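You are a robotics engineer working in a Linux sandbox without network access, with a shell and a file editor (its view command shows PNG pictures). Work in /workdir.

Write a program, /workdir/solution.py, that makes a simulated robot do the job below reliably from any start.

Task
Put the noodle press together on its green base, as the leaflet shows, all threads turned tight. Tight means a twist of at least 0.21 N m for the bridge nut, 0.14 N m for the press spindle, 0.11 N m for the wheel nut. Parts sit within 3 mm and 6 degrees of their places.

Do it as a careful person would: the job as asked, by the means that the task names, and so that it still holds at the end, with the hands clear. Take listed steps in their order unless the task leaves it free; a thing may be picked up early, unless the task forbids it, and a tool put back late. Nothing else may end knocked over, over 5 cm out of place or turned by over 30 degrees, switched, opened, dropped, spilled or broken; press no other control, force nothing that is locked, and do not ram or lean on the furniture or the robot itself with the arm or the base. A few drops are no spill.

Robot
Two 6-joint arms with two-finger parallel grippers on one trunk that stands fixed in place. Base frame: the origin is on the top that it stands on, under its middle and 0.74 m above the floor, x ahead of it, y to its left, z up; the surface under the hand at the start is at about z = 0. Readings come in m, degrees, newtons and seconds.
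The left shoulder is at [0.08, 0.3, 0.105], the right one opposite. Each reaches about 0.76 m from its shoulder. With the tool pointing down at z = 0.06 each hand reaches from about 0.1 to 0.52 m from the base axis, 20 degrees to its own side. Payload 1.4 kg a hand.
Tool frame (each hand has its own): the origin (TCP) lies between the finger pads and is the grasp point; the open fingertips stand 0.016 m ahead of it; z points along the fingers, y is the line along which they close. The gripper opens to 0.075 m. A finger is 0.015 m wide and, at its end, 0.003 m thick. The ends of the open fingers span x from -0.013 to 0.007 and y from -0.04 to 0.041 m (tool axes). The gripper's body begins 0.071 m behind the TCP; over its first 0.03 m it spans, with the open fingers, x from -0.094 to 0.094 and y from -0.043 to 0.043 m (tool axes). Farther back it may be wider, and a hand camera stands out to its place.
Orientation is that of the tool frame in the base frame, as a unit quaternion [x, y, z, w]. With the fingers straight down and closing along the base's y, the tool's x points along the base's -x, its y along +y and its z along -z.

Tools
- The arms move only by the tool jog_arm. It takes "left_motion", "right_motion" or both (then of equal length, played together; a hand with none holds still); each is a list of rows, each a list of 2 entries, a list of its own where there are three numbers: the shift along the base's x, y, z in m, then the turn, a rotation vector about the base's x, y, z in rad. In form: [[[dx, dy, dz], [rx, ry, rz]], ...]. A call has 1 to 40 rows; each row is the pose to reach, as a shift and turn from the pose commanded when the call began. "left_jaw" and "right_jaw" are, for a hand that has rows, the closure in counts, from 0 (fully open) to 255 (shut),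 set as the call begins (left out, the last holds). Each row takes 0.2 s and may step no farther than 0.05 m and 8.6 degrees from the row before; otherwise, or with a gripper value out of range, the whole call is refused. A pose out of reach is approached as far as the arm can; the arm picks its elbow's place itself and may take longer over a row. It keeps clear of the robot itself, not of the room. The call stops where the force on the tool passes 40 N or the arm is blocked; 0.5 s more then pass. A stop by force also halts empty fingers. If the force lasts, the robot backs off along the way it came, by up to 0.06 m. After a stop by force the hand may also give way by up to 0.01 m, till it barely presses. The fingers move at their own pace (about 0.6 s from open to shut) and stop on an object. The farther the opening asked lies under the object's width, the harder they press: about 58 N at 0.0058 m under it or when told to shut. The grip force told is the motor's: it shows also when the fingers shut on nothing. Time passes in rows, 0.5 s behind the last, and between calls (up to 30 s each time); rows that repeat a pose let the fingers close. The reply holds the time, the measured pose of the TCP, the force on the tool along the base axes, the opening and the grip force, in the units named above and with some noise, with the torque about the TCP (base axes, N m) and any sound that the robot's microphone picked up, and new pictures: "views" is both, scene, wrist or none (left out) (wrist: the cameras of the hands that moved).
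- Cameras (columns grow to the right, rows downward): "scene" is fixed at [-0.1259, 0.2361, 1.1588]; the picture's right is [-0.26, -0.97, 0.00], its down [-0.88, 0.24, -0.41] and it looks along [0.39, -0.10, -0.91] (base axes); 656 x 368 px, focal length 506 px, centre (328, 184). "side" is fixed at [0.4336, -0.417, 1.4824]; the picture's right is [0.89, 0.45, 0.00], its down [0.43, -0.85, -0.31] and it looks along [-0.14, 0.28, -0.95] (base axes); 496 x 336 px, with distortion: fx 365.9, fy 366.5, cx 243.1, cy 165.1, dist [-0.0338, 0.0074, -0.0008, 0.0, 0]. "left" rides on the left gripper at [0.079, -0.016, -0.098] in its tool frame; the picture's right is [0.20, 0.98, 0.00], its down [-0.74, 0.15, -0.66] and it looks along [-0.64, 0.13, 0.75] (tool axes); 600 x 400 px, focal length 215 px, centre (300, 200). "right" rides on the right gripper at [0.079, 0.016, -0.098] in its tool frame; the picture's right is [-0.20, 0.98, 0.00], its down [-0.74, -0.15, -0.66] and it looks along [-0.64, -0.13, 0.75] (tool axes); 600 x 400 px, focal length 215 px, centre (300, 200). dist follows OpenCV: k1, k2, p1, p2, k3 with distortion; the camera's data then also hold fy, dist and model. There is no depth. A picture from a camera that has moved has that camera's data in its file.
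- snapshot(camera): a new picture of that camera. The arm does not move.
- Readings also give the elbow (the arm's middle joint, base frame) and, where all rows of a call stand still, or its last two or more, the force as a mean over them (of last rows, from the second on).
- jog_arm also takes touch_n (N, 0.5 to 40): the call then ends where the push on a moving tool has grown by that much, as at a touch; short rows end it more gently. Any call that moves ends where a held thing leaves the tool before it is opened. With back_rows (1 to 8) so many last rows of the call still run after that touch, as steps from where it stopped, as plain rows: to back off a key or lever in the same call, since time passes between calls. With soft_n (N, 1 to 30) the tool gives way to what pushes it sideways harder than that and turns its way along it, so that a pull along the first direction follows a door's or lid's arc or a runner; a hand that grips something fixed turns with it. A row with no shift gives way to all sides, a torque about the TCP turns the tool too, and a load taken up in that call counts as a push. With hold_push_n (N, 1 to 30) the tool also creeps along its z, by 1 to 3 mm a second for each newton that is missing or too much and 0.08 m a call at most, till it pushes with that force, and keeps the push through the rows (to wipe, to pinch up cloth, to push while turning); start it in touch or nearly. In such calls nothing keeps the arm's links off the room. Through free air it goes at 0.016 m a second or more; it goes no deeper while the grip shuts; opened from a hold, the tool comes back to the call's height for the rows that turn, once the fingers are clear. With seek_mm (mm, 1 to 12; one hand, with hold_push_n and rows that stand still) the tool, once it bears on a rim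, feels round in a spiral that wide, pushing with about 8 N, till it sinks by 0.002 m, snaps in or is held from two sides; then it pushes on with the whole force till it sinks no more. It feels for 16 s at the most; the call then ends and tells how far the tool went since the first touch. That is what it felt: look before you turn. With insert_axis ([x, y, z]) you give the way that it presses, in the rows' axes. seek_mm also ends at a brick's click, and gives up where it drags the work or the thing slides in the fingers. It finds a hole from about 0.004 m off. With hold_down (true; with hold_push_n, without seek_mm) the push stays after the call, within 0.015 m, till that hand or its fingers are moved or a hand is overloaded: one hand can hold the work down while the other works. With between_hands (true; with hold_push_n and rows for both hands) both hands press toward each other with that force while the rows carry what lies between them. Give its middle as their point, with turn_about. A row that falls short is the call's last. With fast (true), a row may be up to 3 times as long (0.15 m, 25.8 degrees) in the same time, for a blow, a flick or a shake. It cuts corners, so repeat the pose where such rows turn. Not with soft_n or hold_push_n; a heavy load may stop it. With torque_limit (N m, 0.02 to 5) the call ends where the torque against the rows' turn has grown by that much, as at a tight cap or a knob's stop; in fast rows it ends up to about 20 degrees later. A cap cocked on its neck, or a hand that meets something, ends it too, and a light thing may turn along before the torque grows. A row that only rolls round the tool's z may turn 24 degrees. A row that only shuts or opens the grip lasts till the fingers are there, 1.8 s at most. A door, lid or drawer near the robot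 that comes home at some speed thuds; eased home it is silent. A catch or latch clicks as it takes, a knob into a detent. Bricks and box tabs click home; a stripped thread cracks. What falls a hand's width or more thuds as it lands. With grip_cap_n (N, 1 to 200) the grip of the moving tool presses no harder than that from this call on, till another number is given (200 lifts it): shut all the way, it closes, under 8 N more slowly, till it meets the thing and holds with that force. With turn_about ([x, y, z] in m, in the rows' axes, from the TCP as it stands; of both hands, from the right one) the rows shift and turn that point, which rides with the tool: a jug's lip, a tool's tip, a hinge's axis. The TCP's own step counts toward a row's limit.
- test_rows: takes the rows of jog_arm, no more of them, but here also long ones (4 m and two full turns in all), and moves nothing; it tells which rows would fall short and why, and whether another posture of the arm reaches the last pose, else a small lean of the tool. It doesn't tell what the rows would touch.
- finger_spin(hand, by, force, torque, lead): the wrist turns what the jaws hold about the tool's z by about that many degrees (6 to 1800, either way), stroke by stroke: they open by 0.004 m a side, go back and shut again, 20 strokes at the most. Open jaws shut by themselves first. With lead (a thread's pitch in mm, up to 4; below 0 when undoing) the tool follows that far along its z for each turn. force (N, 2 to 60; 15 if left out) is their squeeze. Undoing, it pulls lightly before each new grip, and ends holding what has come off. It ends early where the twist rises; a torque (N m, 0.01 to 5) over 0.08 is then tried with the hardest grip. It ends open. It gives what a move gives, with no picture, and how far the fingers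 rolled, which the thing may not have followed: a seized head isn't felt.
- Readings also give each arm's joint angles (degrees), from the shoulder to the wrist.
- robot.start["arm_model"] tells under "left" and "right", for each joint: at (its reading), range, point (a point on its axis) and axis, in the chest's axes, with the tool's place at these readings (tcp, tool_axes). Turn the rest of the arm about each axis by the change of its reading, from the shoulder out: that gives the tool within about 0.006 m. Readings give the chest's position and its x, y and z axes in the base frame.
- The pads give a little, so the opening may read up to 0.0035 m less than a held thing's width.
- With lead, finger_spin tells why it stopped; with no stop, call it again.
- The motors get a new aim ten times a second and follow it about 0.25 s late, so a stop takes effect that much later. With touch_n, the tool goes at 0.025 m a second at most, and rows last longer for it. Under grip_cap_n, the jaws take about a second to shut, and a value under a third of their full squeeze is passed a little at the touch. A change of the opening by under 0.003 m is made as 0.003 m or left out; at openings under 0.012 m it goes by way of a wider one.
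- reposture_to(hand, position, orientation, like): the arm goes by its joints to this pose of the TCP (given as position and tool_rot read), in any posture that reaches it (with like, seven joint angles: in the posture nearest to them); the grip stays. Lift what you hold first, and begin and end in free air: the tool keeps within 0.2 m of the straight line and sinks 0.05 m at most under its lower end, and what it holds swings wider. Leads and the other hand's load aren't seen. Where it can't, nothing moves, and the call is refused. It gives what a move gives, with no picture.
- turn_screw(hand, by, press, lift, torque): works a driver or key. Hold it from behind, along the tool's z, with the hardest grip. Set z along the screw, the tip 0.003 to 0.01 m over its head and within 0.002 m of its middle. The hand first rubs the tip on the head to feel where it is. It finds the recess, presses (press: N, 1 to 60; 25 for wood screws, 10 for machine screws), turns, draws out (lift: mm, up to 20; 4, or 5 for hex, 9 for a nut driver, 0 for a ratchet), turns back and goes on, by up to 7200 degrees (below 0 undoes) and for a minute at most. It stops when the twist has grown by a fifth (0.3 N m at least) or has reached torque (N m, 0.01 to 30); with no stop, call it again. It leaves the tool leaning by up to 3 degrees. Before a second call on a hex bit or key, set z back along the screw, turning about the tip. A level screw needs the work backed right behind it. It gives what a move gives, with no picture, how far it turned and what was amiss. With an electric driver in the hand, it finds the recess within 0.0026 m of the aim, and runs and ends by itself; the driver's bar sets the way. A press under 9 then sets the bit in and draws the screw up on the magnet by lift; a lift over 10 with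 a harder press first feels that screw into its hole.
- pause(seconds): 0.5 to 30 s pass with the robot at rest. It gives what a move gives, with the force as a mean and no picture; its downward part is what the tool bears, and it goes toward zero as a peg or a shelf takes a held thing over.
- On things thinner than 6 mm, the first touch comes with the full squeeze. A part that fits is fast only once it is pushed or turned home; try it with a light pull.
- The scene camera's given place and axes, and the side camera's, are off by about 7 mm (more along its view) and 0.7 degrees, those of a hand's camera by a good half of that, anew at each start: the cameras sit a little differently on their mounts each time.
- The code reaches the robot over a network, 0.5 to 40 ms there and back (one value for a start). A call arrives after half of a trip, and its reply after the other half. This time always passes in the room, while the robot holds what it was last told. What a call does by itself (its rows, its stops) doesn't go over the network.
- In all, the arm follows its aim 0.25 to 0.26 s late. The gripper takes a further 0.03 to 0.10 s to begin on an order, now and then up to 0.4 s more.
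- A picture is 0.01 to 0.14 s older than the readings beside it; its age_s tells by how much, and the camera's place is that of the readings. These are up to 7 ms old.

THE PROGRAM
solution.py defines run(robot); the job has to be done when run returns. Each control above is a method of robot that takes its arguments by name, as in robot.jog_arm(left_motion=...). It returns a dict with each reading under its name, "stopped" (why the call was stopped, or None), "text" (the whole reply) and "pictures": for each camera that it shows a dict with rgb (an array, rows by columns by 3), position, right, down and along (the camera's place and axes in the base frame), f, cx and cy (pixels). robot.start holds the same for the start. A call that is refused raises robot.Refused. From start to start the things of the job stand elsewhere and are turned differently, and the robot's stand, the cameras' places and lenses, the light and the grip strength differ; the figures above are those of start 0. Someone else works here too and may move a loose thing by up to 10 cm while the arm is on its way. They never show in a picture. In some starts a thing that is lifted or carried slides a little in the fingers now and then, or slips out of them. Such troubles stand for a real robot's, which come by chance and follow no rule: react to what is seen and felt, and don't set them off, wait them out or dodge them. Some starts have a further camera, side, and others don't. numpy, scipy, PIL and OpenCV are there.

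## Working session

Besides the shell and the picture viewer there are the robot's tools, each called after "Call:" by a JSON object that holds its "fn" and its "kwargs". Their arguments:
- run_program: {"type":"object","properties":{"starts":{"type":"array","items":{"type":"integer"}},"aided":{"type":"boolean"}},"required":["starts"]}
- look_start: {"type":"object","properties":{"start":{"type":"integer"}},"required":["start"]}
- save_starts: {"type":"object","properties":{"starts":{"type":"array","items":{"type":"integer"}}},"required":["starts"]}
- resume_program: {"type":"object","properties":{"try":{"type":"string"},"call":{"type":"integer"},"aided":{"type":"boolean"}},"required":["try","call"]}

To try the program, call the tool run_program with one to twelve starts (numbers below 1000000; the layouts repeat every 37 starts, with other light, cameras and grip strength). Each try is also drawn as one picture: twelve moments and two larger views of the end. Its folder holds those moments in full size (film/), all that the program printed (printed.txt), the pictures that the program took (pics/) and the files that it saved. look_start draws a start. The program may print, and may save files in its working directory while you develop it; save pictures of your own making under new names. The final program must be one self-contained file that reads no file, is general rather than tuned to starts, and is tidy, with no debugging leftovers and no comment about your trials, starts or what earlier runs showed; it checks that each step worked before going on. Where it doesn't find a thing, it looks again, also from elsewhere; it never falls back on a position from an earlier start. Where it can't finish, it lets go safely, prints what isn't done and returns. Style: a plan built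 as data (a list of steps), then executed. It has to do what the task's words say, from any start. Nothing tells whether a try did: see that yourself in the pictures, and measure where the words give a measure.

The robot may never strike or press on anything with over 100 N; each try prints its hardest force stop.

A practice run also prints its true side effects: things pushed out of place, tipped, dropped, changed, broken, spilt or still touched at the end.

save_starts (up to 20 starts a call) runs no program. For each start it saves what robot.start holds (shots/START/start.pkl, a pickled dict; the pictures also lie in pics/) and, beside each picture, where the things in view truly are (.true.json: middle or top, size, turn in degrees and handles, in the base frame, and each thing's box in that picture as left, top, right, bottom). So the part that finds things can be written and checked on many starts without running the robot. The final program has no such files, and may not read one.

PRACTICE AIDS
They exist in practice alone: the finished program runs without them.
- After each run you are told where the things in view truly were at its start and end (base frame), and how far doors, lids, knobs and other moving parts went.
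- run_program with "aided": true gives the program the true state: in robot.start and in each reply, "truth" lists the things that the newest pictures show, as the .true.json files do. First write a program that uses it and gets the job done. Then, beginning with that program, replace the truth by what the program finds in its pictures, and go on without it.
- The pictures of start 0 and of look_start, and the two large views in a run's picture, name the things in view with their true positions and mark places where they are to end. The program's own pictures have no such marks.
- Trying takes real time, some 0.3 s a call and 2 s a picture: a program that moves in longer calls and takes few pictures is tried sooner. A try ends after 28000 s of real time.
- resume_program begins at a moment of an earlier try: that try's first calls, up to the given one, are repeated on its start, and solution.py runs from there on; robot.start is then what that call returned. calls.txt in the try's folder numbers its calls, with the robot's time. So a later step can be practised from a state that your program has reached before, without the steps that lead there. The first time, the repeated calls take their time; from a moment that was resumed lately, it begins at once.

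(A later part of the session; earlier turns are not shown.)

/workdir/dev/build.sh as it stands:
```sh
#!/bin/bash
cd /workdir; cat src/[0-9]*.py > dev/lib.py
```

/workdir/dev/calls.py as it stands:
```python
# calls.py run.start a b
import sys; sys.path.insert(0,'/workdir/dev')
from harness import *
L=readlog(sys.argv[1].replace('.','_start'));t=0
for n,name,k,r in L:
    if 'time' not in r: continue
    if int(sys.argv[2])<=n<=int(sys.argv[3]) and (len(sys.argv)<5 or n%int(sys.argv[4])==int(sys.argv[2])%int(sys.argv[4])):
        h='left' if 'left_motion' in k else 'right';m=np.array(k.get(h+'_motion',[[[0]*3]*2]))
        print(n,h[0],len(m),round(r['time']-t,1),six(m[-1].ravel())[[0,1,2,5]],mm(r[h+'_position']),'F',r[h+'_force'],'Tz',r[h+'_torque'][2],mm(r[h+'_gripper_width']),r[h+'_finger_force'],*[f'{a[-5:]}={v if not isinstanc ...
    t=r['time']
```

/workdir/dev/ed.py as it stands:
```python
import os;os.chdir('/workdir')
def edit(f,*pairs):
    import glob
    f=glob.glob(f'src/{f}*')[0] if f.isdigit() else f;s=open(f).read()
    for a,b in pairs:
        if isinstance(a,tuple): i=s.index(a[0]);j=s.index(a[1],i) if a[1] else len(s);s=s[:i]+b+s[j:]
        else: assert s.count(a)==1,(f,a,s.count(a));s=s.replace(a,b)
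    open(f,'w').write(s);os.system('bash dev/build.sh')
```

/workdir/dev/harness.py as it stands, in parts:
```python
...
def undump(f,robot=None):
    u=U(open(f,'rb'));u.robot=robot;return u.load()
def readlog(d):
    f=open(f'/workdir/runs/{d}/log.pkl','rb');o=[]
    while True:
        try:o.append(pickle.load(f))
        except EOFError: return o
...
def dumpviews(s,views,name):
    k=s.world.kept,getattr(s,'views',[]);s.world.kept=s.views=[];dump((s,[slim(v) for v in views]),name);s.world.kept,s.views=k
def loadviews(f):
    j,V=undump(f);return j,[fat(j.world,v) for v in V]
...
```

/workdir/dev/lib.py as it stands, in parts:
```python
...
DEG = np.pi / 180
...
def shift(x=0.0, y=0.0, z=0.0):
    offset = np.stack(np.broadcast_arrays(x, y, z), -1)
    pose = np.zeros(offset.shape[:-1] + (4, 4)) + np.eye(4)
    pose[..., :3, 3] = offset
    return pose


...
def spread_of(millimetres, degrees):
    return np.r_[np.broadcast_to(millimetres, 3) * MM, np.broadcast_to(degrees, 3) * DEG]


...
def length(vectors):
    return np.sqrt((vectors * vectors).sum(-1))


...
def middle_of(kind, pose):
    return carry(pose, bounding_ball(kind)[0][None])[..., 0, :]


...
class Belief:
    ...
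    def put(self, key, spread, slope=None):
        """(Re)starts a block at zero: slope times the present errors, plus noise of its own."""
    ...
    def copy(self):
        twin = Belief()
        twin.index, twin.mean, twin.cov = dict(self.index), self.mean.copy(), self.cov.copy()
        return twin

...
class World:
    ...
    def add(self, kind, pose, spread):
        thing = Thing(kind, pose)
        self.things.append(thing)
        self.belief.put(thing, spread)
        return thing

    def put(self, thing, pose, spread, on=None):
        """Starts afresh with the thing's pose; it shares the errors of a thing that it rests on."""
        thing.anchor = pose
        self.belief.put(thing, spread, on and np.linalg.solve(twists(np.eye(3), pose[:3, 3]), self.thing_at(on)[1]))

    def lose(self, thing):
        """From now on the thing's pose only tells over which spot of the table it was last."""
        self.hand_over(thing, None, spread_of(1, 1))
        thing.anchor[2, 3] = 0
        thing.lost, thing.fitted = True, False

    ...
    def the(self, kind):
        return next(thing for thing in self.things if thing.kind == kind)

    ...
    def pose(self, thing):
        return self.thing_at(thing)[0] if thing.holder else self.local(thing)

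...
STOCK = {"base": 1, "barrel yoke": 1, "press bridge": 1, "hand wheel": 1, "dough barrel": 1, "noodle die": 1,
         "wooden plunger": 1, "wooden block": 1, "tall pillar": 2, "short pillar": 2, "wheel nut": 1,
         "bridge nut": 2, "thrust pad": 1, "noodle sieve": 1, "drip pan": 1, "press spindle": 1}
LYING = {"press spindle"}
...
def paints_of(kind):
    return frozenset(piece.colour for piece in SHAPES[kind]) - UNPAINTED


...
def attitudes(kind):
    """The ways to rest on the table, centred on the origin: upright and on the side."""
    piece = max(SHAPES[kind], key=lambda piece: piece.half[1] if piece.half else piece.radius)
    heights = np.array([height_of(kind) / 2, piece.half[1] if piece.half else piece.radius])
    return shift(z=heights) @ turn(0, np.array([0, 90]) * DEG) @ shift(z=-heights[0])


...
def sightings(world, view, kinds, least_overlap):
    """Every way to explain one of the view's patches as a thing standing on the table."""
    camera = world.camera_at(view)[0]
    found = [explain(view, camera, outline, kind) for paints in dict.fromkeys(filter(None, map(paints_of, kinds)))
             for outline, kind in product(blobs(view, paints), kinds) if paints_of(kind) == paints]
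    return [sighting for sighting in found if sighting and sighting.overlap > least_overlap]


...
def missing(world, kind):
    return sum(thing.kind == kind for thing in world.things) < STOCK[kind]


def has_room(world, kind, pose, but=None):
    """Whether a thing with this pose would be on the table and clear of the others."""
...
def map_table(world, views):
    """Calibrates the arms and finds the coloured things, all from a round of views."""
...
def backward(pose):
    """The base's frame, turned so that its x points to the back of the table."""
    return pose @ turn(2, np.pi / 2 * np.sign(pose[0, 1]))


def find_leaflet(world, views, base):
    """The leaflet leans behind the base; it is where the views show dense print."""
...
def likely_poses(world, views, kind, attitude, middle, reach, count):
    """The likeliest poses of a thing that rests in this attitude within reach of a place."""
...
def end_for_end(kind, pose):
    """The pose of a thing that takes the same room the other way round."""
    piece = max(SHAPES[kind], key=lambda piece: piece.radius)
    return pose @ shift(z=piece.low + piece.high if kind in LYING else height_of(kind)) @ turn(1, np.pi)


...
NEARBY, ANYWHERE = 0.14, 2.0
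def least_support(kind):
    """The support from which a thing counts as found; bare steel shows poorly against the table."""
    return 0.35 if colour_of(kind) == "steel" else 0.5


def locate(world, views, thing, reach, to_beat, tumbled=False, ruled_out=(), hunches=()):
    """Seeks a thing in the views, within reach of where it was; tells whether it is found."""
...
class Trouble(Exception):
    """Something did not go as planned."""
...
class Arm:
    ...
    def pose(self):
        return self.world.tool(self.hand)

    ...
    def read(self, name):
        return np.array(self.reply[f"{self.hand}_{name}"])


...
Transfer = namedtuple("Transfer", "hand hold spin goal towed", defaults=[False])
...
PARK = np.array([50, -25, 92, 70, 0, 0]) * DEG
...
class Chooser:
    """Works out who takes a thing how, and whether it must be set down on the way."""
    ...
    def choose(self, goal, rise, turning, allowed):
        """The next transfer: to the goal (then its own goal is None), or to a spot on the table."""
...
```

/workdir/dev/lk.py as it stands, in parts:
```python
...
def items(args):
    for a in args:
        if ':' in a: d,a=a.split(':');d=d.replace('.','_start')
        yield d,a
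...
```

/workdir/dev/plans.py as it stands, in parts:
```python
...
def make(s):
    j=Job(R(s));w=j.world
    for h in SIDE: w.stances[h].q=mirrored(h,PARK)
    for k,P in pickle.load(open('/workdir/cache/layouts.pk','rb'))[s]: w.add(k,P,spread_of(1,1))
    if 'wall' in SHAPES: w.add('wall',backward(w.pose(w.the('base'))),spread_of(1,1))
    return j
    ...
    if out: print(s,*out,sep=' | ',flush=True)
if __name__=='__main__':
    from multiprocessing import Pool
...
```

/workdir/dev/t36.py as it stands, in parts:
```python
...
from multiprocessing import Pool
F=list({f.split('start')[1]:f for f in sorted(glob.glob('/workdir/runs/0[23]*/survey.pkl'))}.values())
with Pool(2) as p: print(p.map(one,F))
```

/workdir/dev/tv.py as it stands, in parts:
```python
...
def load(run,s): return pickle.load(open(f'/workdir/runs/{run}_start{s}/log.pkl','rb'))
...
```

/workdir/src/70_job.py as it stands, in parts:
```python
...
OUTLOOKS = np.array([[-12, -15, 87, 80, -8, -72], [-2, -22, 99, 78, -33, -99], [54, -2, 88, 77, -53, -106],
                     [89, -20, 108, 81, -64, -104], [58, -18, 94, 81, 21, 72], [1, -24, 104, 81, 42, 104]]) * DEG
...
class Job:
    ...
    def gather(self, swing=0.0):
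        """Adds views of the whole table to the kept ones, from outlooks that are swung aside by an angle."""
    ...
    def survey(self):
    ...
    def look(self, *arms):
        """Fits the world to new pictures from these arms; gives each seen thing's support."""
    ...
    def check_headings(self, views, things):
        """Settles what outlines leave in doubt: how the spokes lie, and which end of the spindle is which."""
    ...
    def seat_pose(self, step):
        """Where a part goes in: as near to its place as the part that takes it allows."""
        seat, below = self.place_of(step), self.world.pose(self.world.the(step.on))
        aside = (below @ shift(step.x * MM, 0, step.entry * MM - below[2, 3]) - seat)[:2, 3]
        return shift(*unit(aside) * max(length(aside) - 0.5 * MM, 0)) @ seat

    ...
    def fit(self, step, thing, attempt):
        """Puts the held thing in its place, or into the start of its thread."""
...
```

View /workdir/v/a.png

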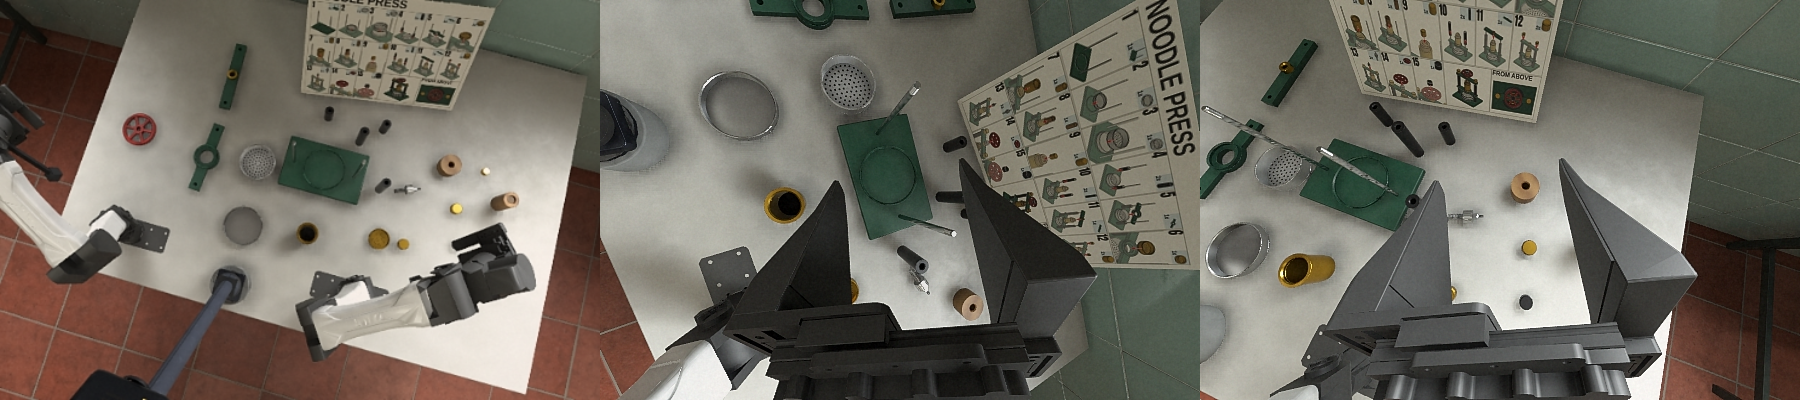

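```bash
cd /workdir/dev; export OMP_NUM_THREADS=1; python - <<'E'
from ed import edit
edit('70',
(('''        self.gather()
        map_table''','''    def look(self'''),'''        for swing in SWINGS:
            self.gather(swing)
            if sum(len(sightings(world, view, ["base"], 0.6)) for view in world.kept) >= 4:
                break
        map_table(world, world.kept)
        if missing(world, "base"):
            raise Trouble("the base is nowhere to be seen")
        find_leaflet(world, world.kept, world.the("base"))
        world.add("wall", backward(world.pose(world.the("base"))), spread_of(1, 1))
        if not take_stock(world, world.kept):
            self.gather(SWINGS[1])
            take_stock(world, world.kept)
        self.check_headings(world.kept, world.present)
        world.kept = []

'''),
('''ATTEMPTS = 10
SURVEY = [*OUTLOOKS[:4], PARK, *OUTLOOKS[4:], PARK]
''','''SURVEY = [*OUTLOOKS[:4], PARK, *OUTLOOKS[4:], PARK]
SWINGS = np.array([0, -16, 10]) * DEG
ATTEMPTS = 12
'''),
('''    def gather(self, swing=0.0):''','''    def gather(self, swing):'''),
('''RANDOM.uniform(-20, 15) * DEG''','''RANDOM.uniform(*SWINGS[1:])'''),
('''            transfer = Chooser(self.world, thing, self.spent_spots).choose(self.seat_pose(step), rise, step.turn > 0, self.allowed)
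''','''            transfer = Chooser(self.world, thing, self.spent_spots).choose(self.seat_pose(step), rise, step.turn > 0, self.allowed)
            if not transfer:
                self.failed_grips = []
                self.world.lose(thing)
                raise Trouble("neither hand can take it where it seems to be")
'''))
edit('60',('''        if not hand:
            raise Trouble("neither hand can take it")
        return Transfer(hand, hold, spin, shift(*way''','''        return hand and Transfer(hand, hold, spin, shift(*way'''),
('''"""The next transfer: to the goal''','''"""The next transfer, if there is one: to the goal'''))
edit('40',('''def follow_base(''','''def take_stock(world, views):
    """Seeks the things that are missing, and those whose outlines fit poorly; tells whether all are known then."""
    for kind in STOCK:
        while missing(world, kind):
            world.lose(world.add(kind, np.eye(4), spread_of(1, 1)))
    supports = world.supports(world.fit(views))
    for thing in world.things:
        support, lost = supports.get(thing, 0), thing.lost
        if thing.kind in STOCK and thing.kind != "base" and support < least_support(thing.kind) + 0.1:
            thing.lost = True
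            thing.lost = not locate(world, views, thing, ANYWHERE, max(support + 0.1, least_support(thing.kind))) and lost
    return len(world.present) == len(world.things)


def follow_base('''))
E
cd /workdir/dev; sed -n '/def survey/,/def look(/p' ../src/70_job.py; cat > t35.py <<'E'
# replays the survey and compares with the layouts
from harness import *
import glob
LAY=pickle.load(open('/workdir/cache/layouts.pk','rb'))
def one(f):
    j,V=loadviews(f);s=int(f.split('start')[1].split('/')[0]);t0=time.process_time()
    w=j.world;n=sum(len(sightings(w,v,['base'],.6)) for v in V);map_table(w,V);find_leaflet(w,V,w.the('base'));w.add("wall", backward(w.pose(w.the("base"))), spread_of(1, 1));o=[]
    o+=[('was',t.kind,round(float(x),2)) for t,x in w.supports(w.fit(V,rounds=1)).items() if x<.65]+[('late',k) for k in STOCK if paints_of(k) and missing(w,k)]
    if not take_stock(w,V): o.append(('LOST',[t.kind for t in w.things if t.lost]))
    for k,P in LAY[s%37]:
        if k in STOCK:
            e=min(length(middle_of(k,w.pose(t))-middle_of(k,P)) for t in w.things if t.kind==k)
            if e>0.008+.008*(k in LYING): o.append(('OFF',k,round(e*1000)))
    return f.split('/')[3].replace('_start','.')+' b%d %.0fs '%(n,time.process_time()-t0)+str(o)
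if __name__=='__main__':
    from multiprocessing import Pool
    F=list({f.split('start')[1]:f for f in sorted(glob.glob(f'/workdir/runs/{sys.argv[1]}/survey.pkl'))}.values())[::-1]
    with Pool(2) as p:
        for r in p.imap(one,F): print(r,flush=True)
E
timeout 570 python t35.py '0[23]*'
```

```text
    def survey(self):
        world = self.world
        world.kept = [world.view(camera, picture) for camera, picture in self.robot.start["pictures"].items()]
        for arm in self.arms.values():
            self.rise(arm)
        for swing in SWINGS:
            self.gather(swing)
            if sum(len(sightings(world, view, ["base"], 0.6)) for view in world.kept) >= 4:
                break
        map_table(world, world.kept)
        if missing(world, "base"):
            raise Trouble("the base is nowhere to be seen")
        find_leaflet(world, world.kept, world.the("base"))
        world.add("wall", backward(world.pose(world.the("base"))), spread_of(1, 1))
        if not take_stock(world, world.kept):
            self.gather(SWINGS[1])
            take_stock(world, world.kept)
        self.check_headings(world.kept, world.present)
        world.kept = []

    def look(self, *arms):
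034.73 b8 35s [('late', 'tall pillar'), ('OFF', 'press spindle', 19)]
034.72 b7 30s [('was', 'dough barrel', 0.65)]
034.69 b7 31s [('OFF', 'press spindle', 16)]
034.67 b6 31s []
034.66 b9 36s [('late', 'barrel yoke')]
034.63 b7 29s []
034.62 b7 33s [('late', 'tall pillar')]
034.41 b9 29s []
034.40 b6 33s [('late', 'short pillar')]
034.39 b5 34s [('was', 'noodle die', 0.53)]
034.38 b7 39s []
034.37 b9 29s []
033.61 b7 30s [('OFF', 'press spindle', 255)]
033.60 b8 30s []
033.59 b9 30s []
033.58 b9 38s [('late', 'barrel yoke')]
033.57 b7 31s [('OFF', 'press spindle', 17)]
033.55 b8 30s []
033.54 b4 31s []
033.53 b6 42s [('late', 'barrel yoke'), ('late', 'thrust pad')]
033.52 b9 28s []
033.50 b8 38s [('late', 'tall pillar')]
033.49 b8 41s [('late', 'tall pillar'), ('late', 'thrust pad'), ('OFF', 'press spindle', 18)]
033.48 b8 26s []
031.93 b7 26s []
031.65 b8 28s []
032.47 b8 34s [('late', 'barrel yoke')]
032.46 b9 34s [('was', 'barrel yoke', 0.42)]
032.45 b10 30s []
031.44 b7 25s []
031.43 b9 26s [('OFF', 'press spindle', 19)]
031.108 b9 27s []
030.79 b9 28s []
030.56 b7 32s [('late', 'tall pillar')]
```

```bash
cd /workdir/dev; export OMP_NUM_THREADS=1; cat > t38.py <<'E'
from harness import *
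LAY=pickle.load(open('/workdir/cache/layouts.pk','rb'))
def one(a):
    d,kind=a
    j,V=loadviews(f'/workdir/runs/{d}/survey.pkl');w=j.world;map_table(w,V);find_leaflet(w,V,w.the('base'));w.add("wall", backward(w.pose(w.the("base"))), spread_of(1, 1));take_stock(w,V)
    t=w.the(kind);w0=undump(f'/workdir/runs/{d}/state0037.pkl').world
    o=[d,middle_of(kind,w.pose(t)).round(3),w.supports(w.fit(V,[t])).get(t),'run',middle_of(kind,w0.pose(w0.the(kind))).round(3),'lay',[middle_of(k,P).round(3) for k,P in LAY[int(d[9:])%37] if k==kind]]
    t.lost=True;o+=[[middle_of(kind,g)[:2].round(3).tolist() for g in likely_poses(w,V,kind,attitudes(kind)[int(kind in LYING)],np.zeros(2),2,6)]]
    return o
from multiprocessing import Pool
with Pool(2) as p:
    for r in p.map(one,[('034_start38','wheel nut'),('033_start61','press spindle')]): print(*r)
E
python t38.py
```

```text
034_start38 [ 0.256 -0.541  0.008] 0.9398370226224263 run [ 0.598 -0.073  0.008] lay [array([ 0.258, -0.54 ,  0.008])] [[0.32, -0.034], [0.254, -0.54], [0.792, 0.004], [0.36, -0.036], [0.794, -0.452], [0.118, -0.238]]
033_start61 [ 0.366 -0.274  0.013] 0.4154799323752179 run [ 0.131 -0.16   0.013] lay [array([ 0.144, -0.148,  0.013])] [[0.141, -0.164], [0.349, 0.28], [0.417, 0.282], [0.361, 0.2], [0.313, -0.112], [0.363, -0.272]]
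```

```bash
cd /workdir/dev; export OMP_NUM_THREADS=1; python - <<'E'
from ed import edit
edit('40',('''        best[np.hypot(x - x[cell]''','''        if kind in LYING:
            guesses.append(end_for_end(kind, guesses[-1]))
        best[np.hypot(x - x[cell]'''))
E
cd /workdir/dev; cat > t39.py <<'E'
from harness import *
import glob
LAY=pickle.load(open('/workdir/cache/layouts.pk','rb'))
def one(f):
    j,V=loadviews(f);s=int(f.split('start')[1].split('/')[0]);c=f'/workdir/cache/mapped{s}.pk'
    if os.path.exists(c): j,V=loadviews(c);w=j.world
    else: w=j.world;map_table(w,V);find_leaflet(w,V,w.the('base'));w.add("wall", backward(w.pose(w.the("base"))), spread_of(1, 1));take_stock(w,V);dumpviews(j,V,c)
    kind='press spindle';t=w.the(kind);P=[P for k,P in LAY[s%37] if k==kind][0];e=length(middle_of(kind,P)-middle_of(kind,w.pose(t)));t.lost=True;R=[];b=w.belief
    for g in [g for g in likely_poses(w,V,kind,attitudes(kind)[1],np.zeros(2),2,12) if has_room(w,kind,g,t)][:12]:
        w.belief=b.copy();w.put(t,g,spread_of([2.5,2.5,.05],[.03,.03,5]));R.append((length(middle_of(kind,g)-middle_of(kind,P))<.03,round(float(w.supports(w.fit(V,[t])).get(t,0)),2)))
    return '%d e%.0f r%s t%s p%.2f;'%(s,e*1000,[i//2 for i,r in enumerate(R) if r[0]][:1],max([r[1] for r in R if r[0]],default=0),max(r[1] for r in R if not r[0]))
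from multiprocessing import Pool
F=list({f.split('start')[1]:f for f in sorted(glob.glob(f'/workdir/runs/0[23]*/survey.pkl'))}.values())[::-1]
with Pool(2) as p:
    for r in p.imap(one,F): print(r,end=' ',flush=True)
E
nohup python t39.py > /tmp/t39.txt 2>&1 &
cd /workdir; for a in "39 12 14" "63 14 15" "38 15 16"; do set -- $a; echo == $1; awk "/STEP $2 /{f=1} /STEP $3 /{f=0} f" runs/034_start$1/notes.txt | grep -v "twist\|torque grew" | cut -c1-150; done
```

```text
== 39
STEP 12 bridge nut
499 choose left 42 
504 look l sup 0.99 base 0.49 [ 0.2 -0.4 -0.   0.3  0.  -0. ] 
506 look l sup 1.00 base 0.52 [ 0.7 -0.2  0.7  0.5 -0.1 -0. ] 
511 look l sup 0.74 base 0.48 [-0.4  0.  -0.5 -0.5  0.6  0.2]  OTHERS [('press spindle', [-27.2, -72.1])]
511 STATE picked 26.7 t=840
515 look lr sup 0.85 base 0.74 [-0.  -0.5  1.8  1.8  4.4 -1.9] ALT
517 look lr sup 0.80 base 0.69 [ 0.2  0.1 -0.3 -0.   0.7 -0.2] 
520 inserted [-0.3 -0.3  7.1] 0 [1.6, -0.1, 0.0] -0.01 26.9 58.4
521 look lr sup 0.77 base 0.67 [ 0.3  0.1 -0.3 -0.1  0.4  0.1] 
524 WITHDRAWN True [ 1.7 -0.3 28. ] -116 [0.0, -0.7, -1.4] 0.03 26.9 57.6
TROUBLE bridge nut: the thread has not caught
530 look lr sup 0.78 base 0.60 [ 0.1  0.  -0.1 -0.   0.2  0.2] 
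532 look lr sup 0.77 base 0.63 [-0.1 -0.1  0.2  0.1 -0.2  0.1] 
535 inserted [-0.2  0.7  7.5] 0 [-0.7, -1.3, 0.8] 0.01 26.9 58.3
536 look lr sup 0.82 base 0.53 [ 0.   0.   0.2  0.   0.  -0.1] 
539 WITHDRAWN True [ 3.2  1.4 28.7] -115 [-2.3, -1.4, -2.9] 0.03 26.9 57.8
TROUBLE bridge nut: the thread has not caught
544 look lr sup 0.87 base 0.52 [ 0.  -0.  -0.2 -0.  -0.4  0.3] 
546 look lr sup 0.86 base 0.53 [-0.2  0.   0.3 -0.  -0.6  0.2]  OTHERS [('press spindle', [28.0, 72.8])]
553 look lr sup 0.86 base 0.57 [-1.1 -0.6 -0.2 -0.  -0.  -0. ] 
554 choose left 42 
558 look l sup 0.97 base -1.00 [-0.7  0.9 -0.  -0.  -0.   0. ] 
560 look l sup 0.93 base -1.00 [-0.3  0.2 -0.  -0.  -0.   0. ] 
565 look l sup 0.73 base -1.00 [ 0.2 -0.2 -0.2  0.2 -0.3 -0.1] 
565 STATE picked 26.9 t=951
569 look lr sup 0.81 base 0.59 [ 0.4  0.1  1.9  1.1  6.2 -0.9] ALT
571 look lr sup 0.79 base 0.71 [ 0.2  0.1 -0.3 -0.   0.6 -0.1] 
575 inserted [0.2 0.7 8.1] 0 [1.7, 0.5, 0.5] 0.0 26.7 57.7
576 look lr sup 0.72 base 0.55 [ 0.3  0.1 -0.1 -0.2  0.5 -0.2] 
578 pulled [0.3 1.6 9.1] -110 [0.3, -2.6, -4.0] -0.01 26.7 58.4
582 look lr sup 0.76 base 0.57 [-0.5  0.4  1.2  0.  -0.1 -0.2] 
583 STATE screw t=985
590 look lr sup 0.80 base 0.64 [ 0.1 -0.4 -0.1  0.2 -0.2 -0. ] 
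stroke left 42 115
650 TIGHT 2340 [1.2 2.6 1.7] -17 [2.2, -1.8, 1.4] 0.51 26.9 58.0
654 look lr sup 0.77 base 0.65 [-0.2  0.3  0.8  0.1 -0.2 -0. ] 
PLACED bridge nut [-0.3  0.4  0.7] [([0.36, 0.332, 0.207], 0, [0.197, 0.217], -71.0)]
655 STATE done 12 t=1291
STEP 13 bridge nut
655 choose right 42 [ 0.34 -0.24]
660 look r sup 0.97 base -1.00 [-0.4 -1.3 -0.2 -0.  -0.2  0. ] 
662 look r sup 0.94 base -1.00 [ 0.1 -0.  -0.1 -0.1 -0.2  0. ] 
668 look r sup 0.62 base -1.00 [-0.1 -0.1  0.1 -0.1 -0.   0.1] 
668 STATE picked 27.1 t=1311
672 look lr sup 0.72 base -1.00 [ 0.   0.2 -0.1 -0.4 -0.4  0.6] 
674 look lr sup 0.75 base -1.00 [ 0.1 -0.2 -0.2  0.4  0.3 -0.3] 
682 look lr sup 0.93 base -1.00 [ 0.8  1.   0.  -0.  -0.   0. ] 
683 choose left 42 
687 look l sup 0.96 base -1.00 [ 0.1  0.1  0.  -0.  -0.   0. ] 
689 look l sup 0.94 base -1.00 [ 0.1  0.3  0.  -0.  -0.   0. ] 
693 look l sup 0.73 base -1.00 [ 0.6 -0.3  1.   1.2  4.  -0.5] 
693 STATE picked 27.1 t=1348
696 look lr sup 0.71 base 0.76 [-0.2 -0.   0.2  0.3  0.9  0.2] 
698 look lr sup 0.73 base 0.75 [ 0.2 -0.1 -0.3  0.   0.6 -0.7] 
702 look lr sup 0.79 base 0.72 [ 0.2 -0.1 -0.3  0.2  0.4 -0.1] 
702 FEEL [15.1] [ 1.3  1.8 15.1] 0 [-1.0, -0.8, 6.0] -0.02 27.1 57.9
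706 !! the left tool went since the first touch: [-0.0029, 0.0008, -0.0008]
707 FELT [5.5] [-3.3 -4.6  5.5] 3 [6.4, 1.0, 0.4] -0.05 27.1 57.8
707 inserted [-3.3 -4.6  5.5] 3 [6.4, 1.0, 0.4] -0.05 27.1 57.8
708 look lr sup 0.84 base 0.81 [-0.3  0.2  0.5 -0.  -0.   0.4] ALT
710 pulled [-0.3 -1.6  9.3] -121 [7.1, -4.6, 1.4] 0.1 27.3 58.4
713 !! heard: thud
714 look lr sup 0.03 base 0.80 [-0.2 -0.   0.3 -0.   0.   0. ] 
TROUBLE bridge nut: it doesn't sit in its place
718 look lr sup -1.00 base 0.79 [-0.  -0.1  0.1  0.  -0.  -0. ] 
718 ON BASE False False [0.362 0.167 0.   ] [([0.36, 0.332, 0.207], 0, [0.197, 0.217], -71.0), ([0.178, 0.097, 0.014], 88, [-0.006, 0.033], 88.0)]
718 FIND
718 STATE find t=1410
722 look l sup -1.00 base 0.92 [-0.1 -0.1  0.1 -0.   0.  -0. ] 
725 look l sup 0.78 base 0.76 [ 0.  -0.2  0.   0.  -0.   1.6] 
727 look l sup 0.89 base 0.27 [-0.4  0.1 -0.   0.   0.  -0.6] 
vote 0.0
vote 96.5
727 FOUND [0.18  0.096 0.014] [ 1.   -0.01 -0.  ] [([0.36, 0.332, 0.207], 0, [0.197, 0.217], -71.0), ([0.178, 0.097, 0.014], 88, [-0.006, 0.033], 88.0
728 choose left 90 [0.18 0.09]
731 look l sup 0.98 base 0.54 [ 0.   0.2 -0.  -0.  -0.   0.1] 
733 look l sup 0.94 base 0.58 [-0.3 -0.3 -0.   0.  -0.  -0. ] 
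740 look l sup 1.00 base 0.70 [-0.6 -0.1  0.   0.1 -0.6  0.2] 
740 STATE picked 27.3 t=1456
744 look lr sup 0.83 base 0.63 [-0.6 -0.   0.8  0.1 -0.2 -0.3] 
746 look lr sup 0.90 base 0.61 [ 0.1 -0.  -0.1 -0.  -0.2 -0.1] 
753 look lr sup 0.93 base 0.55 [-0.2  0.7 -0.  -0.  -0.  -0.2] 
757 choose right -42 [0.3 0. ]
760 look r sup 0.93 base 0.54 [ 0.3 -0.4 -0.1  0.  -0.   0.1] 
762 look r sup 0.79 base 0.55 [ 0.   0.  -0.   0.  -0.   0.2] 
768 look r sup 1.00 base 0.52 [-0.3 -0.1  0.  -0.2  0.2 -0.3] 
768 STATE picked 27.1 t=1500
772 look lr sup 0.78 base 0.54 [ 0.5 -0.4 -0.4  1.   0.2  0.8] 
774 look lr sup 0.81 base 0.51 [-0.3  0.1  0.7 -0.4  0.6 -0.1] 
781 look lr sup 0.86 base 0.48 [   7.    -3.   -13.8   -0.    -0.  -137. ] ALT
782 choose left 42 
787 look l sup 0.99 base -1.00 [-0.5  0.1 -0.  -0.  -0.   0.2] 
789 look l sup 0.93 base -1.00 [-0.2  0.1 -0.  -0.  -0.   0.1] 
793 look l sup 0.79 base -1.00 [ 0.1 -0.1 -0.5  0.  -0.2  0.3] 
793 STATE picked 26.7 t=1550
796 look lr sup 0.69 base 0.78 [ 0.  -0.1 -0.1  0.3 -0.2 -0.2] 
798 look lr sup 0.61 base 0.76 [-0.4 -0.1  0.5  0.6 -0.1 -0.3] 
805 inserted [-0.9 -0.6  7.9] 0 [-0.4, 0.7, -0.8] 0.01 26.7 57.5
806 look lr sup 0.57 base 0.80 [ 0.3 -0.2 -0.1  0.5  0.2 -0.3] 
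808 pulled [-0.2  1.6  7.9] -120 [-1.8, -2.1, -6.9] 0.0 26.7 57.8
812 look lr sup 0.78 base 0.74 [-0.  -0.6 -0.3 -0.3  0.  -0. ] 
813 STATE screw t=1583
818 look lr sup 0.74 base 0.80 [ 0.1 -0.   0.   0.6 -0.3 -0. ] 
stroke left 42 120
863 TIGHT 2092 [2.  1.3 2.9] -18 [0.2, -1.9, 0.7] 0.31 26.9 42.7
867 look lr sup 0.79 base 0.77 [ 0.1 -0.   0.4  0.1 -0.2  0. ] 
PLACED bridge nut [ 0.3 -0.1  0.4] [([0.36, 0.332, 0.207], 0, [0.197, 0.217], -71.0), ([0.36, 0.168, 0.207], 0, [0.197, 0.217], 95.0)]
868 STATE done 13 t=1831
== 63
STEP 14 press spindle
674 choose left -60 [0.53 0.1 ]
678 look l sup 0.23 base -1.00 [-0. -0.  0.  0.  0.  0.] 
680 look l sup 0.49 base -1.00 [ 1.7  1.2  0.3  0.1  0.  -0.2] ALT
685 look l sup 0.82 base -1.00 [-0.6  1.   0.4 -0.7  1.  -1.4] 
685 STATE picked 25.2 t=1489
689 look lr sup 0.75 base 0.65 [-0.6  0.4  0.8 -0.3 -0.3 -0.5] 
691 look lr sup 0.70 base 0.72 [-0.   0.1  0.1 -0.1  0.  -0.2] 
702 look lr sup 0.65 base 0.71 [ 4.4 -6.4 -0.  -0.   0.  -1.4] ALT
703 choose left 65 
709 look l sup 0.58 base 0.65 [ 0.6 -1.7 -0.  -0.   0.  -1.6] ALT
711 look l sup 0.77 base 0.76 [-0.  -0.2 -0.  -0.   0.   0.4] ALT
715 look l sup 0.68 base 0.73 [-0.5  0.3 -1.3 -0.7  1.8 -0.4] 
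715 STATE picked 24.8 t=1539
720 look lr sup 0.68 base -1.00 [ 0.1 -0.4 -0.4  0.2  0.6 -0.4] 
722 look lr sup 0.69 base -1.00 [-0.3  0.1  0.4 -0.1 -0.3  0. ] 
731 look lr sup 0.64 base -1.00 [ 0.3 -0.1 -0.6  0.2  1.2 -0. ] 
731 inserted [ 0.4  0.2 11.3] 0 [0.9, -0.1, 2.5] -0.04 24.8 54.7
732 look lr sup 0.71 base -1.00 [-0.   0.3 -0.5 -0.2  0.7  0.1] ALT
734 pulled [ 1.4 -2.7 11.5] -117 [-1.7, -2.2, -4.5] 0.0 24.8 55.2
738 look lr sup 0.77 base -1.00 [ 0.3 -3.2  1.2 -0.7 -0.4 -0. ] 
TROUBLE press spindle: it doesn't sit in its place
743 look lr sup 0.73 base 0.91 [-1.3  2.8 -0.2  0.5  0.2 -0. ] 
743 ON BASE True True [0.361 0.251 0.186] [([0.36, 0.249, 0.221], 0, [0.186, 0.257], 80.0)]
743 STATE screw t=1598
748 look lr sup 0.56 base 0.85 [ 0.5  0.1  0.   0.1 -0.8  1.1] 
stroke left 65 115
796 TIGHT 2093 [1.9 1.1 3.4] -19 [2.1, -2.3, 1.1] 0.42 24.8 42.9
800 look lr sup 0.66 base 0.85 [-0.4 -0.9  0.   0.   0.2  0. ] 
PLACED press spindle [-0.1 -1.6  0. ] [([0.36, 0.249, 0.212], 0, [0.176, 0.247], -164.0)]
801 STATE done 14 t=1891
== 38
STEP 15 hand wheel
769 choose left 35 [0.3  0.24]
773 look l sup 0.93 base -1.00 [-0.5 -0.1  0.4  0.  -0.  11.9] ALT
TROUBLE hand wheel: it isn't where it was
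774 choose left 35 [0.3  0.24]
777 look l sup 0.93 base -1.00 [-0.1 -0.8  0.1 -0.   0.  -0.6] ALT
779 look l sup 0.70 base -1.00 [ 0.5  0.4 -0.1 -0.   0.1  0. ] ALT
783 look l sup 0.83 base -1.00 [ 1.9  0.6 -0.8  0.7  0.8  1.6] 
783 STATE picked 6.6 t=1842
787 look lr sup 0.95 base -1.00 [ 0.1  0.3 -0.3  0.5 -0.6  0.6] 
789 look lr sup 0.97 base -1.00 [-0.   0.1 -0.2  0.3 -0.1  0.4] 
796 look lr sup 0.97 base -1.00 [ 1.1  0.1  0.   0.   0.  -8.5] ALT
797 choose right 42 
801 look r sup 0.96 base -1.00 [-0.3 -0.3  0.   0.   0.  -0.3] ALT
803 look r sup 0.95 base -1.00 [ 0.1  0.2 -0.  -0.   0.   3.1] ALT
808 look r sup 0.92 base -1.00 [-0.7  0.   0.3  0.3  0.5  0.7] 
808 STATE picked 8.9 t=1881
811 look lr sup 0.91 base -1.00 [ 0.3  0.1  0.5  0.2 -0.3 -0.4] 
813 look lr sup 0.86 base -1.00 [-0.1  0.1 -0.1 -0.5 -0.1  0.1] 
819 inserted [-0.9  1.4  9.6] 0 [1.4, 0.2, 2.1] 0.02 8.9 56.4
830 keyed [ 0.2 -0.   3.2] -33 [-1.0, -1.0, 6.8] -0.06 8.6 57.1
831 look lr sup 0.92 base -1.00 [-2.2  1.  -1.3 -3.   0.2  3.2] 
835 WITHDRAWN True [-2.6 -1.5 41.2] -33 [-0.7, -1.1, -1.3] 0.02 8.5 57.2
TROUBLE hand wheel: it doesn't go in
839 look lr sup 0.94 base 0.89 [ 3.1 -0.7  1.6  2.9  0.6 -3.7] ALT
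841 look lr sup 0.96 base 0.89 [ 0.1 -0.   0.3 -0.1 -0.2 -0.3] 
844 inserted [-0.6 -0.2  8.2] 0 [0.9, -0.2, 1.1] -0.03 8.5 56.7
848 keyed [-0.5 -0.1  0.9] -4 [1.4, 0.6, 2.7] 0.02 8.5 57.2
849 look lr sup 0.93 base 0.91 [-0.   0.2 -0.  -0.3  0.3  0.5] 
853 look lr sup 0.87 base 0.90 [ 0.3 -0.2  0.6 -0.1 -0.1 -2.3] ALT
PLACED hand wheel [-1.9  0.6  0.5] [([0.359, -0.151, 0.231], 0, [0.225, 0.237], 118.0)]
854 STATE done 15 t=1948
```

```bash
cd /workdir/dev; export OMP_NUM_THREADS=1; cat lk.py | head -30; python - <<'E'
import glob,re,numpy as np
R=[]
for f in sorted(glob.glob('/workdir/runs/03[134]_start*/notes.txt')):
    T=open(f).read().split('\n')
    for i,l in enumerate(T):
        if ' pulled' in l:
            v=[float(x) for x in re.findall(r'-?\d+\.?\d*',l)];t=next((x for x in T[i:] if 'TIGHT' in x or ' pulled' in x and x is not l),'0 0 0').split()[2]
            R.append((v[7],t,f.split('/')[3][9:]))
R.sort(reverse=True);print(len(R),R[:14]);print(np.percentile([r[0] for r in R],[0,10,50,90]));print([r for r in R if r[1].isdigit() and int(r[1])>2200])
E
python lk.py 0.8 4 034.39:511 515 515+ 521+ 696 696+ 702 702+ 708 708+ 798 798+; cat /tmp/t39.txt
```

```text
# lk.py scale cols run:n ...   replays looks and draws them; crop option via env C=x0,y0,x1,y1
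import sys; sys.path.insert(0,'/workdir/dev')
from harness import *
from tv import draw,grid
def replay(d,n):
    j,V=loadviews(f'/workdir/runs/{d}/look{int(n.rstrip("+")):04d}.pkl');w=j.world;v=V[n.count('+')]
    j.study(V);return w,v,[w.match(v,t,o) for t,o in w.outlines(v,w.things).items()]
def items(args):
    for a in args:
        if ':' in a: d,a=a.split(':');d=d.replace('.','_start')
        yield d,a
if __name__=='__main__':
    ims=[];sc=float(sys.argv[1]);C=[int(float(x)*sc) for x in os.environ.get('C','0,0,600,400').split(',')]
    for d,n in items(sys.argv[3:]):
        w,v,ms=replay(d,n)
        if os.environ.get('RAW'): w.things=[];ms=[]
        im=np.ascontiguousarray(draw(w,v,ms,sc,False)[C[1]:C[3],C[0]:C[2]]);cv2.putText(im,d[9:]+':'+n,(4,14),0,.5,(0,255,255));ims.append(im)
    cv2.imwrite('/workdir/v/a.png',grid(ims,int(sys.argv[2])))
118 [(3.3, '2155', '44'), (3.1, '2158', '93'), (1.4, '[-0.2', '39'), (0.6, '2087', '61'), (0.3, '2183', '59'), (-0.7, '2082', '40'), (-0.8, '2106', '55'), (-1.0, '2098', '54'), (-1.1, '2126', '67'), (-1.4, '2132', '37'), (-1.5, '2110', '52'), (-1.8, '2113', '63'), (-1.9, '2181', '58'), (-2.0, '2046', '48')]
[-9.8  -8.2  -5.6  -1.87]
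[(-2.2, '2202', '46'), (-3.2, '2224', '63'), (-4.0, '2340', '39'), (-6.4, '2239', '38'), (-7.3, '2247', '43'), (-7.3, '2203', '65'), (-7.6, '2239', '93'), (-8.1, '2254', '67'), (-9.6, '2279', '45')]
73 e19 r[0] t0.7 p0.29; 72 e13 r[0] t0.77 p0.25; 69 e16 r[0] t0.81 p0.28; 67 e15 r[0] t0.87 p0.22; 66 e10 r[0] t0.83 p0.30; 63 e15 r[0] t0.68 p0.28; 62 e12 r[0] t0.7 p0.32; 41 e13 r[0] t0.71 p0.33; 40 e14 r[1] t0.7 p0.26; 39 e13 r[0] t0.65 p0.26; 38 e9 r[0] t0.82 p0.45; 37 e13 r[0] t0.63 p0.35; 61 e255 r[0] t0.39 p0.41; 60 e11 r[0] t0.74 p0.33; 59 e15 r[0] t0.74 p0.29; 58 e14 r[0] t0.63 p0.30; 57 e17 r[0] t0.82 p0.27; 55 e14 r[0] t0.6 p0.20; 54 e16 r[0] t0.81 p0.27; 53 e9 r[0] t0.83 p0.25; 52 e16 r[0] t0.7 p0.32; 50 e12 r[0] t0.67 p0.36; 49 e14 r[0] t0.48 p0.28; 48 e13 r[0] t0.61 p0.27; 93 e9 r[0] t0.63 p0.28; 65 e9 r[0] t0.7 p0.36; 47 e14 r[0] t0.63 p0.37; 
```

View /workdir/v/a.png

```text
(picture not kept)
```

```bash
cd /workdir/dev; export OMP_NUM_THREADS=1; cat > t40.py <<'E'
from harness import *
import glob,re
G=[]
for f in sorted(glob.glob(f'/workdir/runs/{sys.argv[1]}_start*/notes.txt')):
    d=f.split('/')[3];L={n:(a,k,r) for n,a,k,r in readlog(d)}
    T=open(f).read().split('\n')
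    for i,l in enumerate(T):
        if l.startswith('STEP'): st=int(l.split()[1])
        if ' inserted' in l and st in (12,13,14,16):
            n=int(l.split()[0]);k=L[n+2][1];h='left' if 'left_motion' in k else 'right'
            if len(k[h+'_motion'])<8: continue
            ok=any('pulled' in x for x in T[i+2:i+4]);z0=float(re.findall(r'-?\d+\.?\d*',l)[3])
            p=[L[n+m][2][h+'_position'][2] for m in (0,2,3)];F=[L[n+m][2][h+'_force'] for m in (0,2,3)]
            row=[z0,F[0][2],(p[1]-p[0])*1000,F[1][2],length(np.array(F[1][:2])),(p[2]-p[1])*1000,F[2][2]]
            if not ok or F[2][2]>-1: print(d[9:],n,st,ok,np.round(row,1))
            if ok and st<14: G.append(row)
print(np.percentile(G,[0,10,50,90,100],axis=0).round(1))
E
python t40.py '03[34]'; python calls.py 034.39 702 713 | cut -c1-130
```

```text
48 541 13 False [ 8.   3.  -3.5  0.8  2.2  7.7  0.3]
55 532 13 False [ 7.9  0.8 -3.7 -1.2  3.2 11.  -3.4]
55 545 13 True [ 7.4  3.  -4.1  3.1  2.5  0.7 -0.8]
59 893 16 True [6.8 1.5 3.5 0.4 1.5 1.3 0.3]
61 851 16 True [5.8 2.7 3.4 1.3 0.6 0.8 0.6]
39 520 12 False [ 7.1  0.   1.7  1.3  1.7  5.8 -1. ]
39 535 12 False [ 7.5  0.8 -1.7  0.4  1.9  6.4 -0.7]
39 707 13 True [5.5 0.4 5.1 6.9 1.9 7.5 1.4]
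40 820 16 True [ 5.4 -1.3  1.5 -0.1  1.8  1.  -0.7]
[[ 4.9 -1.3 -9.6 -4.5  0.9  0.3 -9.4]
 [ 6.5 -0.2 -5.5 -1.7  1.4  0.5 -8.2]
 [ 7.1  1.4  0.9 -0.2  2.5  0.9 -6.8]
 [ 7.8  3.2  5.6  1.3  4.5  1.3 -2.6]
 [ 8.1  6.5  8.5  6.9  6.   7.5  1.4]]
702 l 1 0.7 [0. 0. 0. 0.] [351.6 150.8 240.3] F [-2.4, -0.7, 5.4] Tz -0.04 27.1 58.0 views=wrist 
703 l 4 2.0 [ 0.6  3.2 15.5 -0.2] [352.4 151.6 242.1] F [0.0, -2.1, -0.6] Tz 0.03 27.1 57.9 
704 l 4 1.3 [-0.2 -2.3  3.  -0.3] [350.7 150.2 244.4] F [-0.7, 1.2, -2.1] Tz -0.02 27.1 58.0 
705 l 1 0.7 [ 0.5 -1.6 -0.9  0.2] [350.9 148.8 242.8] F [0.3, 0.4, -1.6] Tz -0.06 27.1 58.5 
706 l 1 18.4 [0. 0. 0. 0.] [342.3 144.9 231.2] F [6.7, -2.0, 5.7] Tz -0.06 27.1 58.0 ush_n=6 ek_mm=5 _axis=[0, 0, -1] the left too
707 l 1 0.7 [ 0. -0.  6.  0.] [342.5 145.  231.5] F [6.4, 1.0, 0.4] Tz -0.05 27.1 57.8 
708 l 1 0.8 [0. 0. 0. 0.] [342.5 145.  231.5] F [6.8, -0.2, -0.4] Tz 0.03 27.1 57.8 views=wrist 
709 l 28 7.1 [  18.2   20.9   -8.8 -121.2] [355.7 164.  236.6] F [1.1, -1.6, 6.9] Tz 0.02 27.1 57.8 
710 l 6 1.7 [ 0.  -6.  26.9 -3.8] [351.3 160.9 244.1] F [7.1, -4.6, 1.4] Tz 0.1 27.3 58.4 
711 l 5 1.6 [-9.5  0.9 -5.4  0.2] [325.  168.6 231.2] F [-0.1, 0.8, 2.1] Tz -0.06 27.1 58.6 
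712 l 1 0.9 [0. 0. 0. 0.] [323.4 171.6 223.5] F [-0.7, 0.1, -0.6] Tz -0.01 44.1 0.0 t_jaw=105 
713 l 5 1.5 [ 0.1 -0.2 19.9 -0. ] [325.  171.  245.2] F [-0.6, -1.0, -1.1] Tz -0.02 44.1 0.1 heard: thud
```

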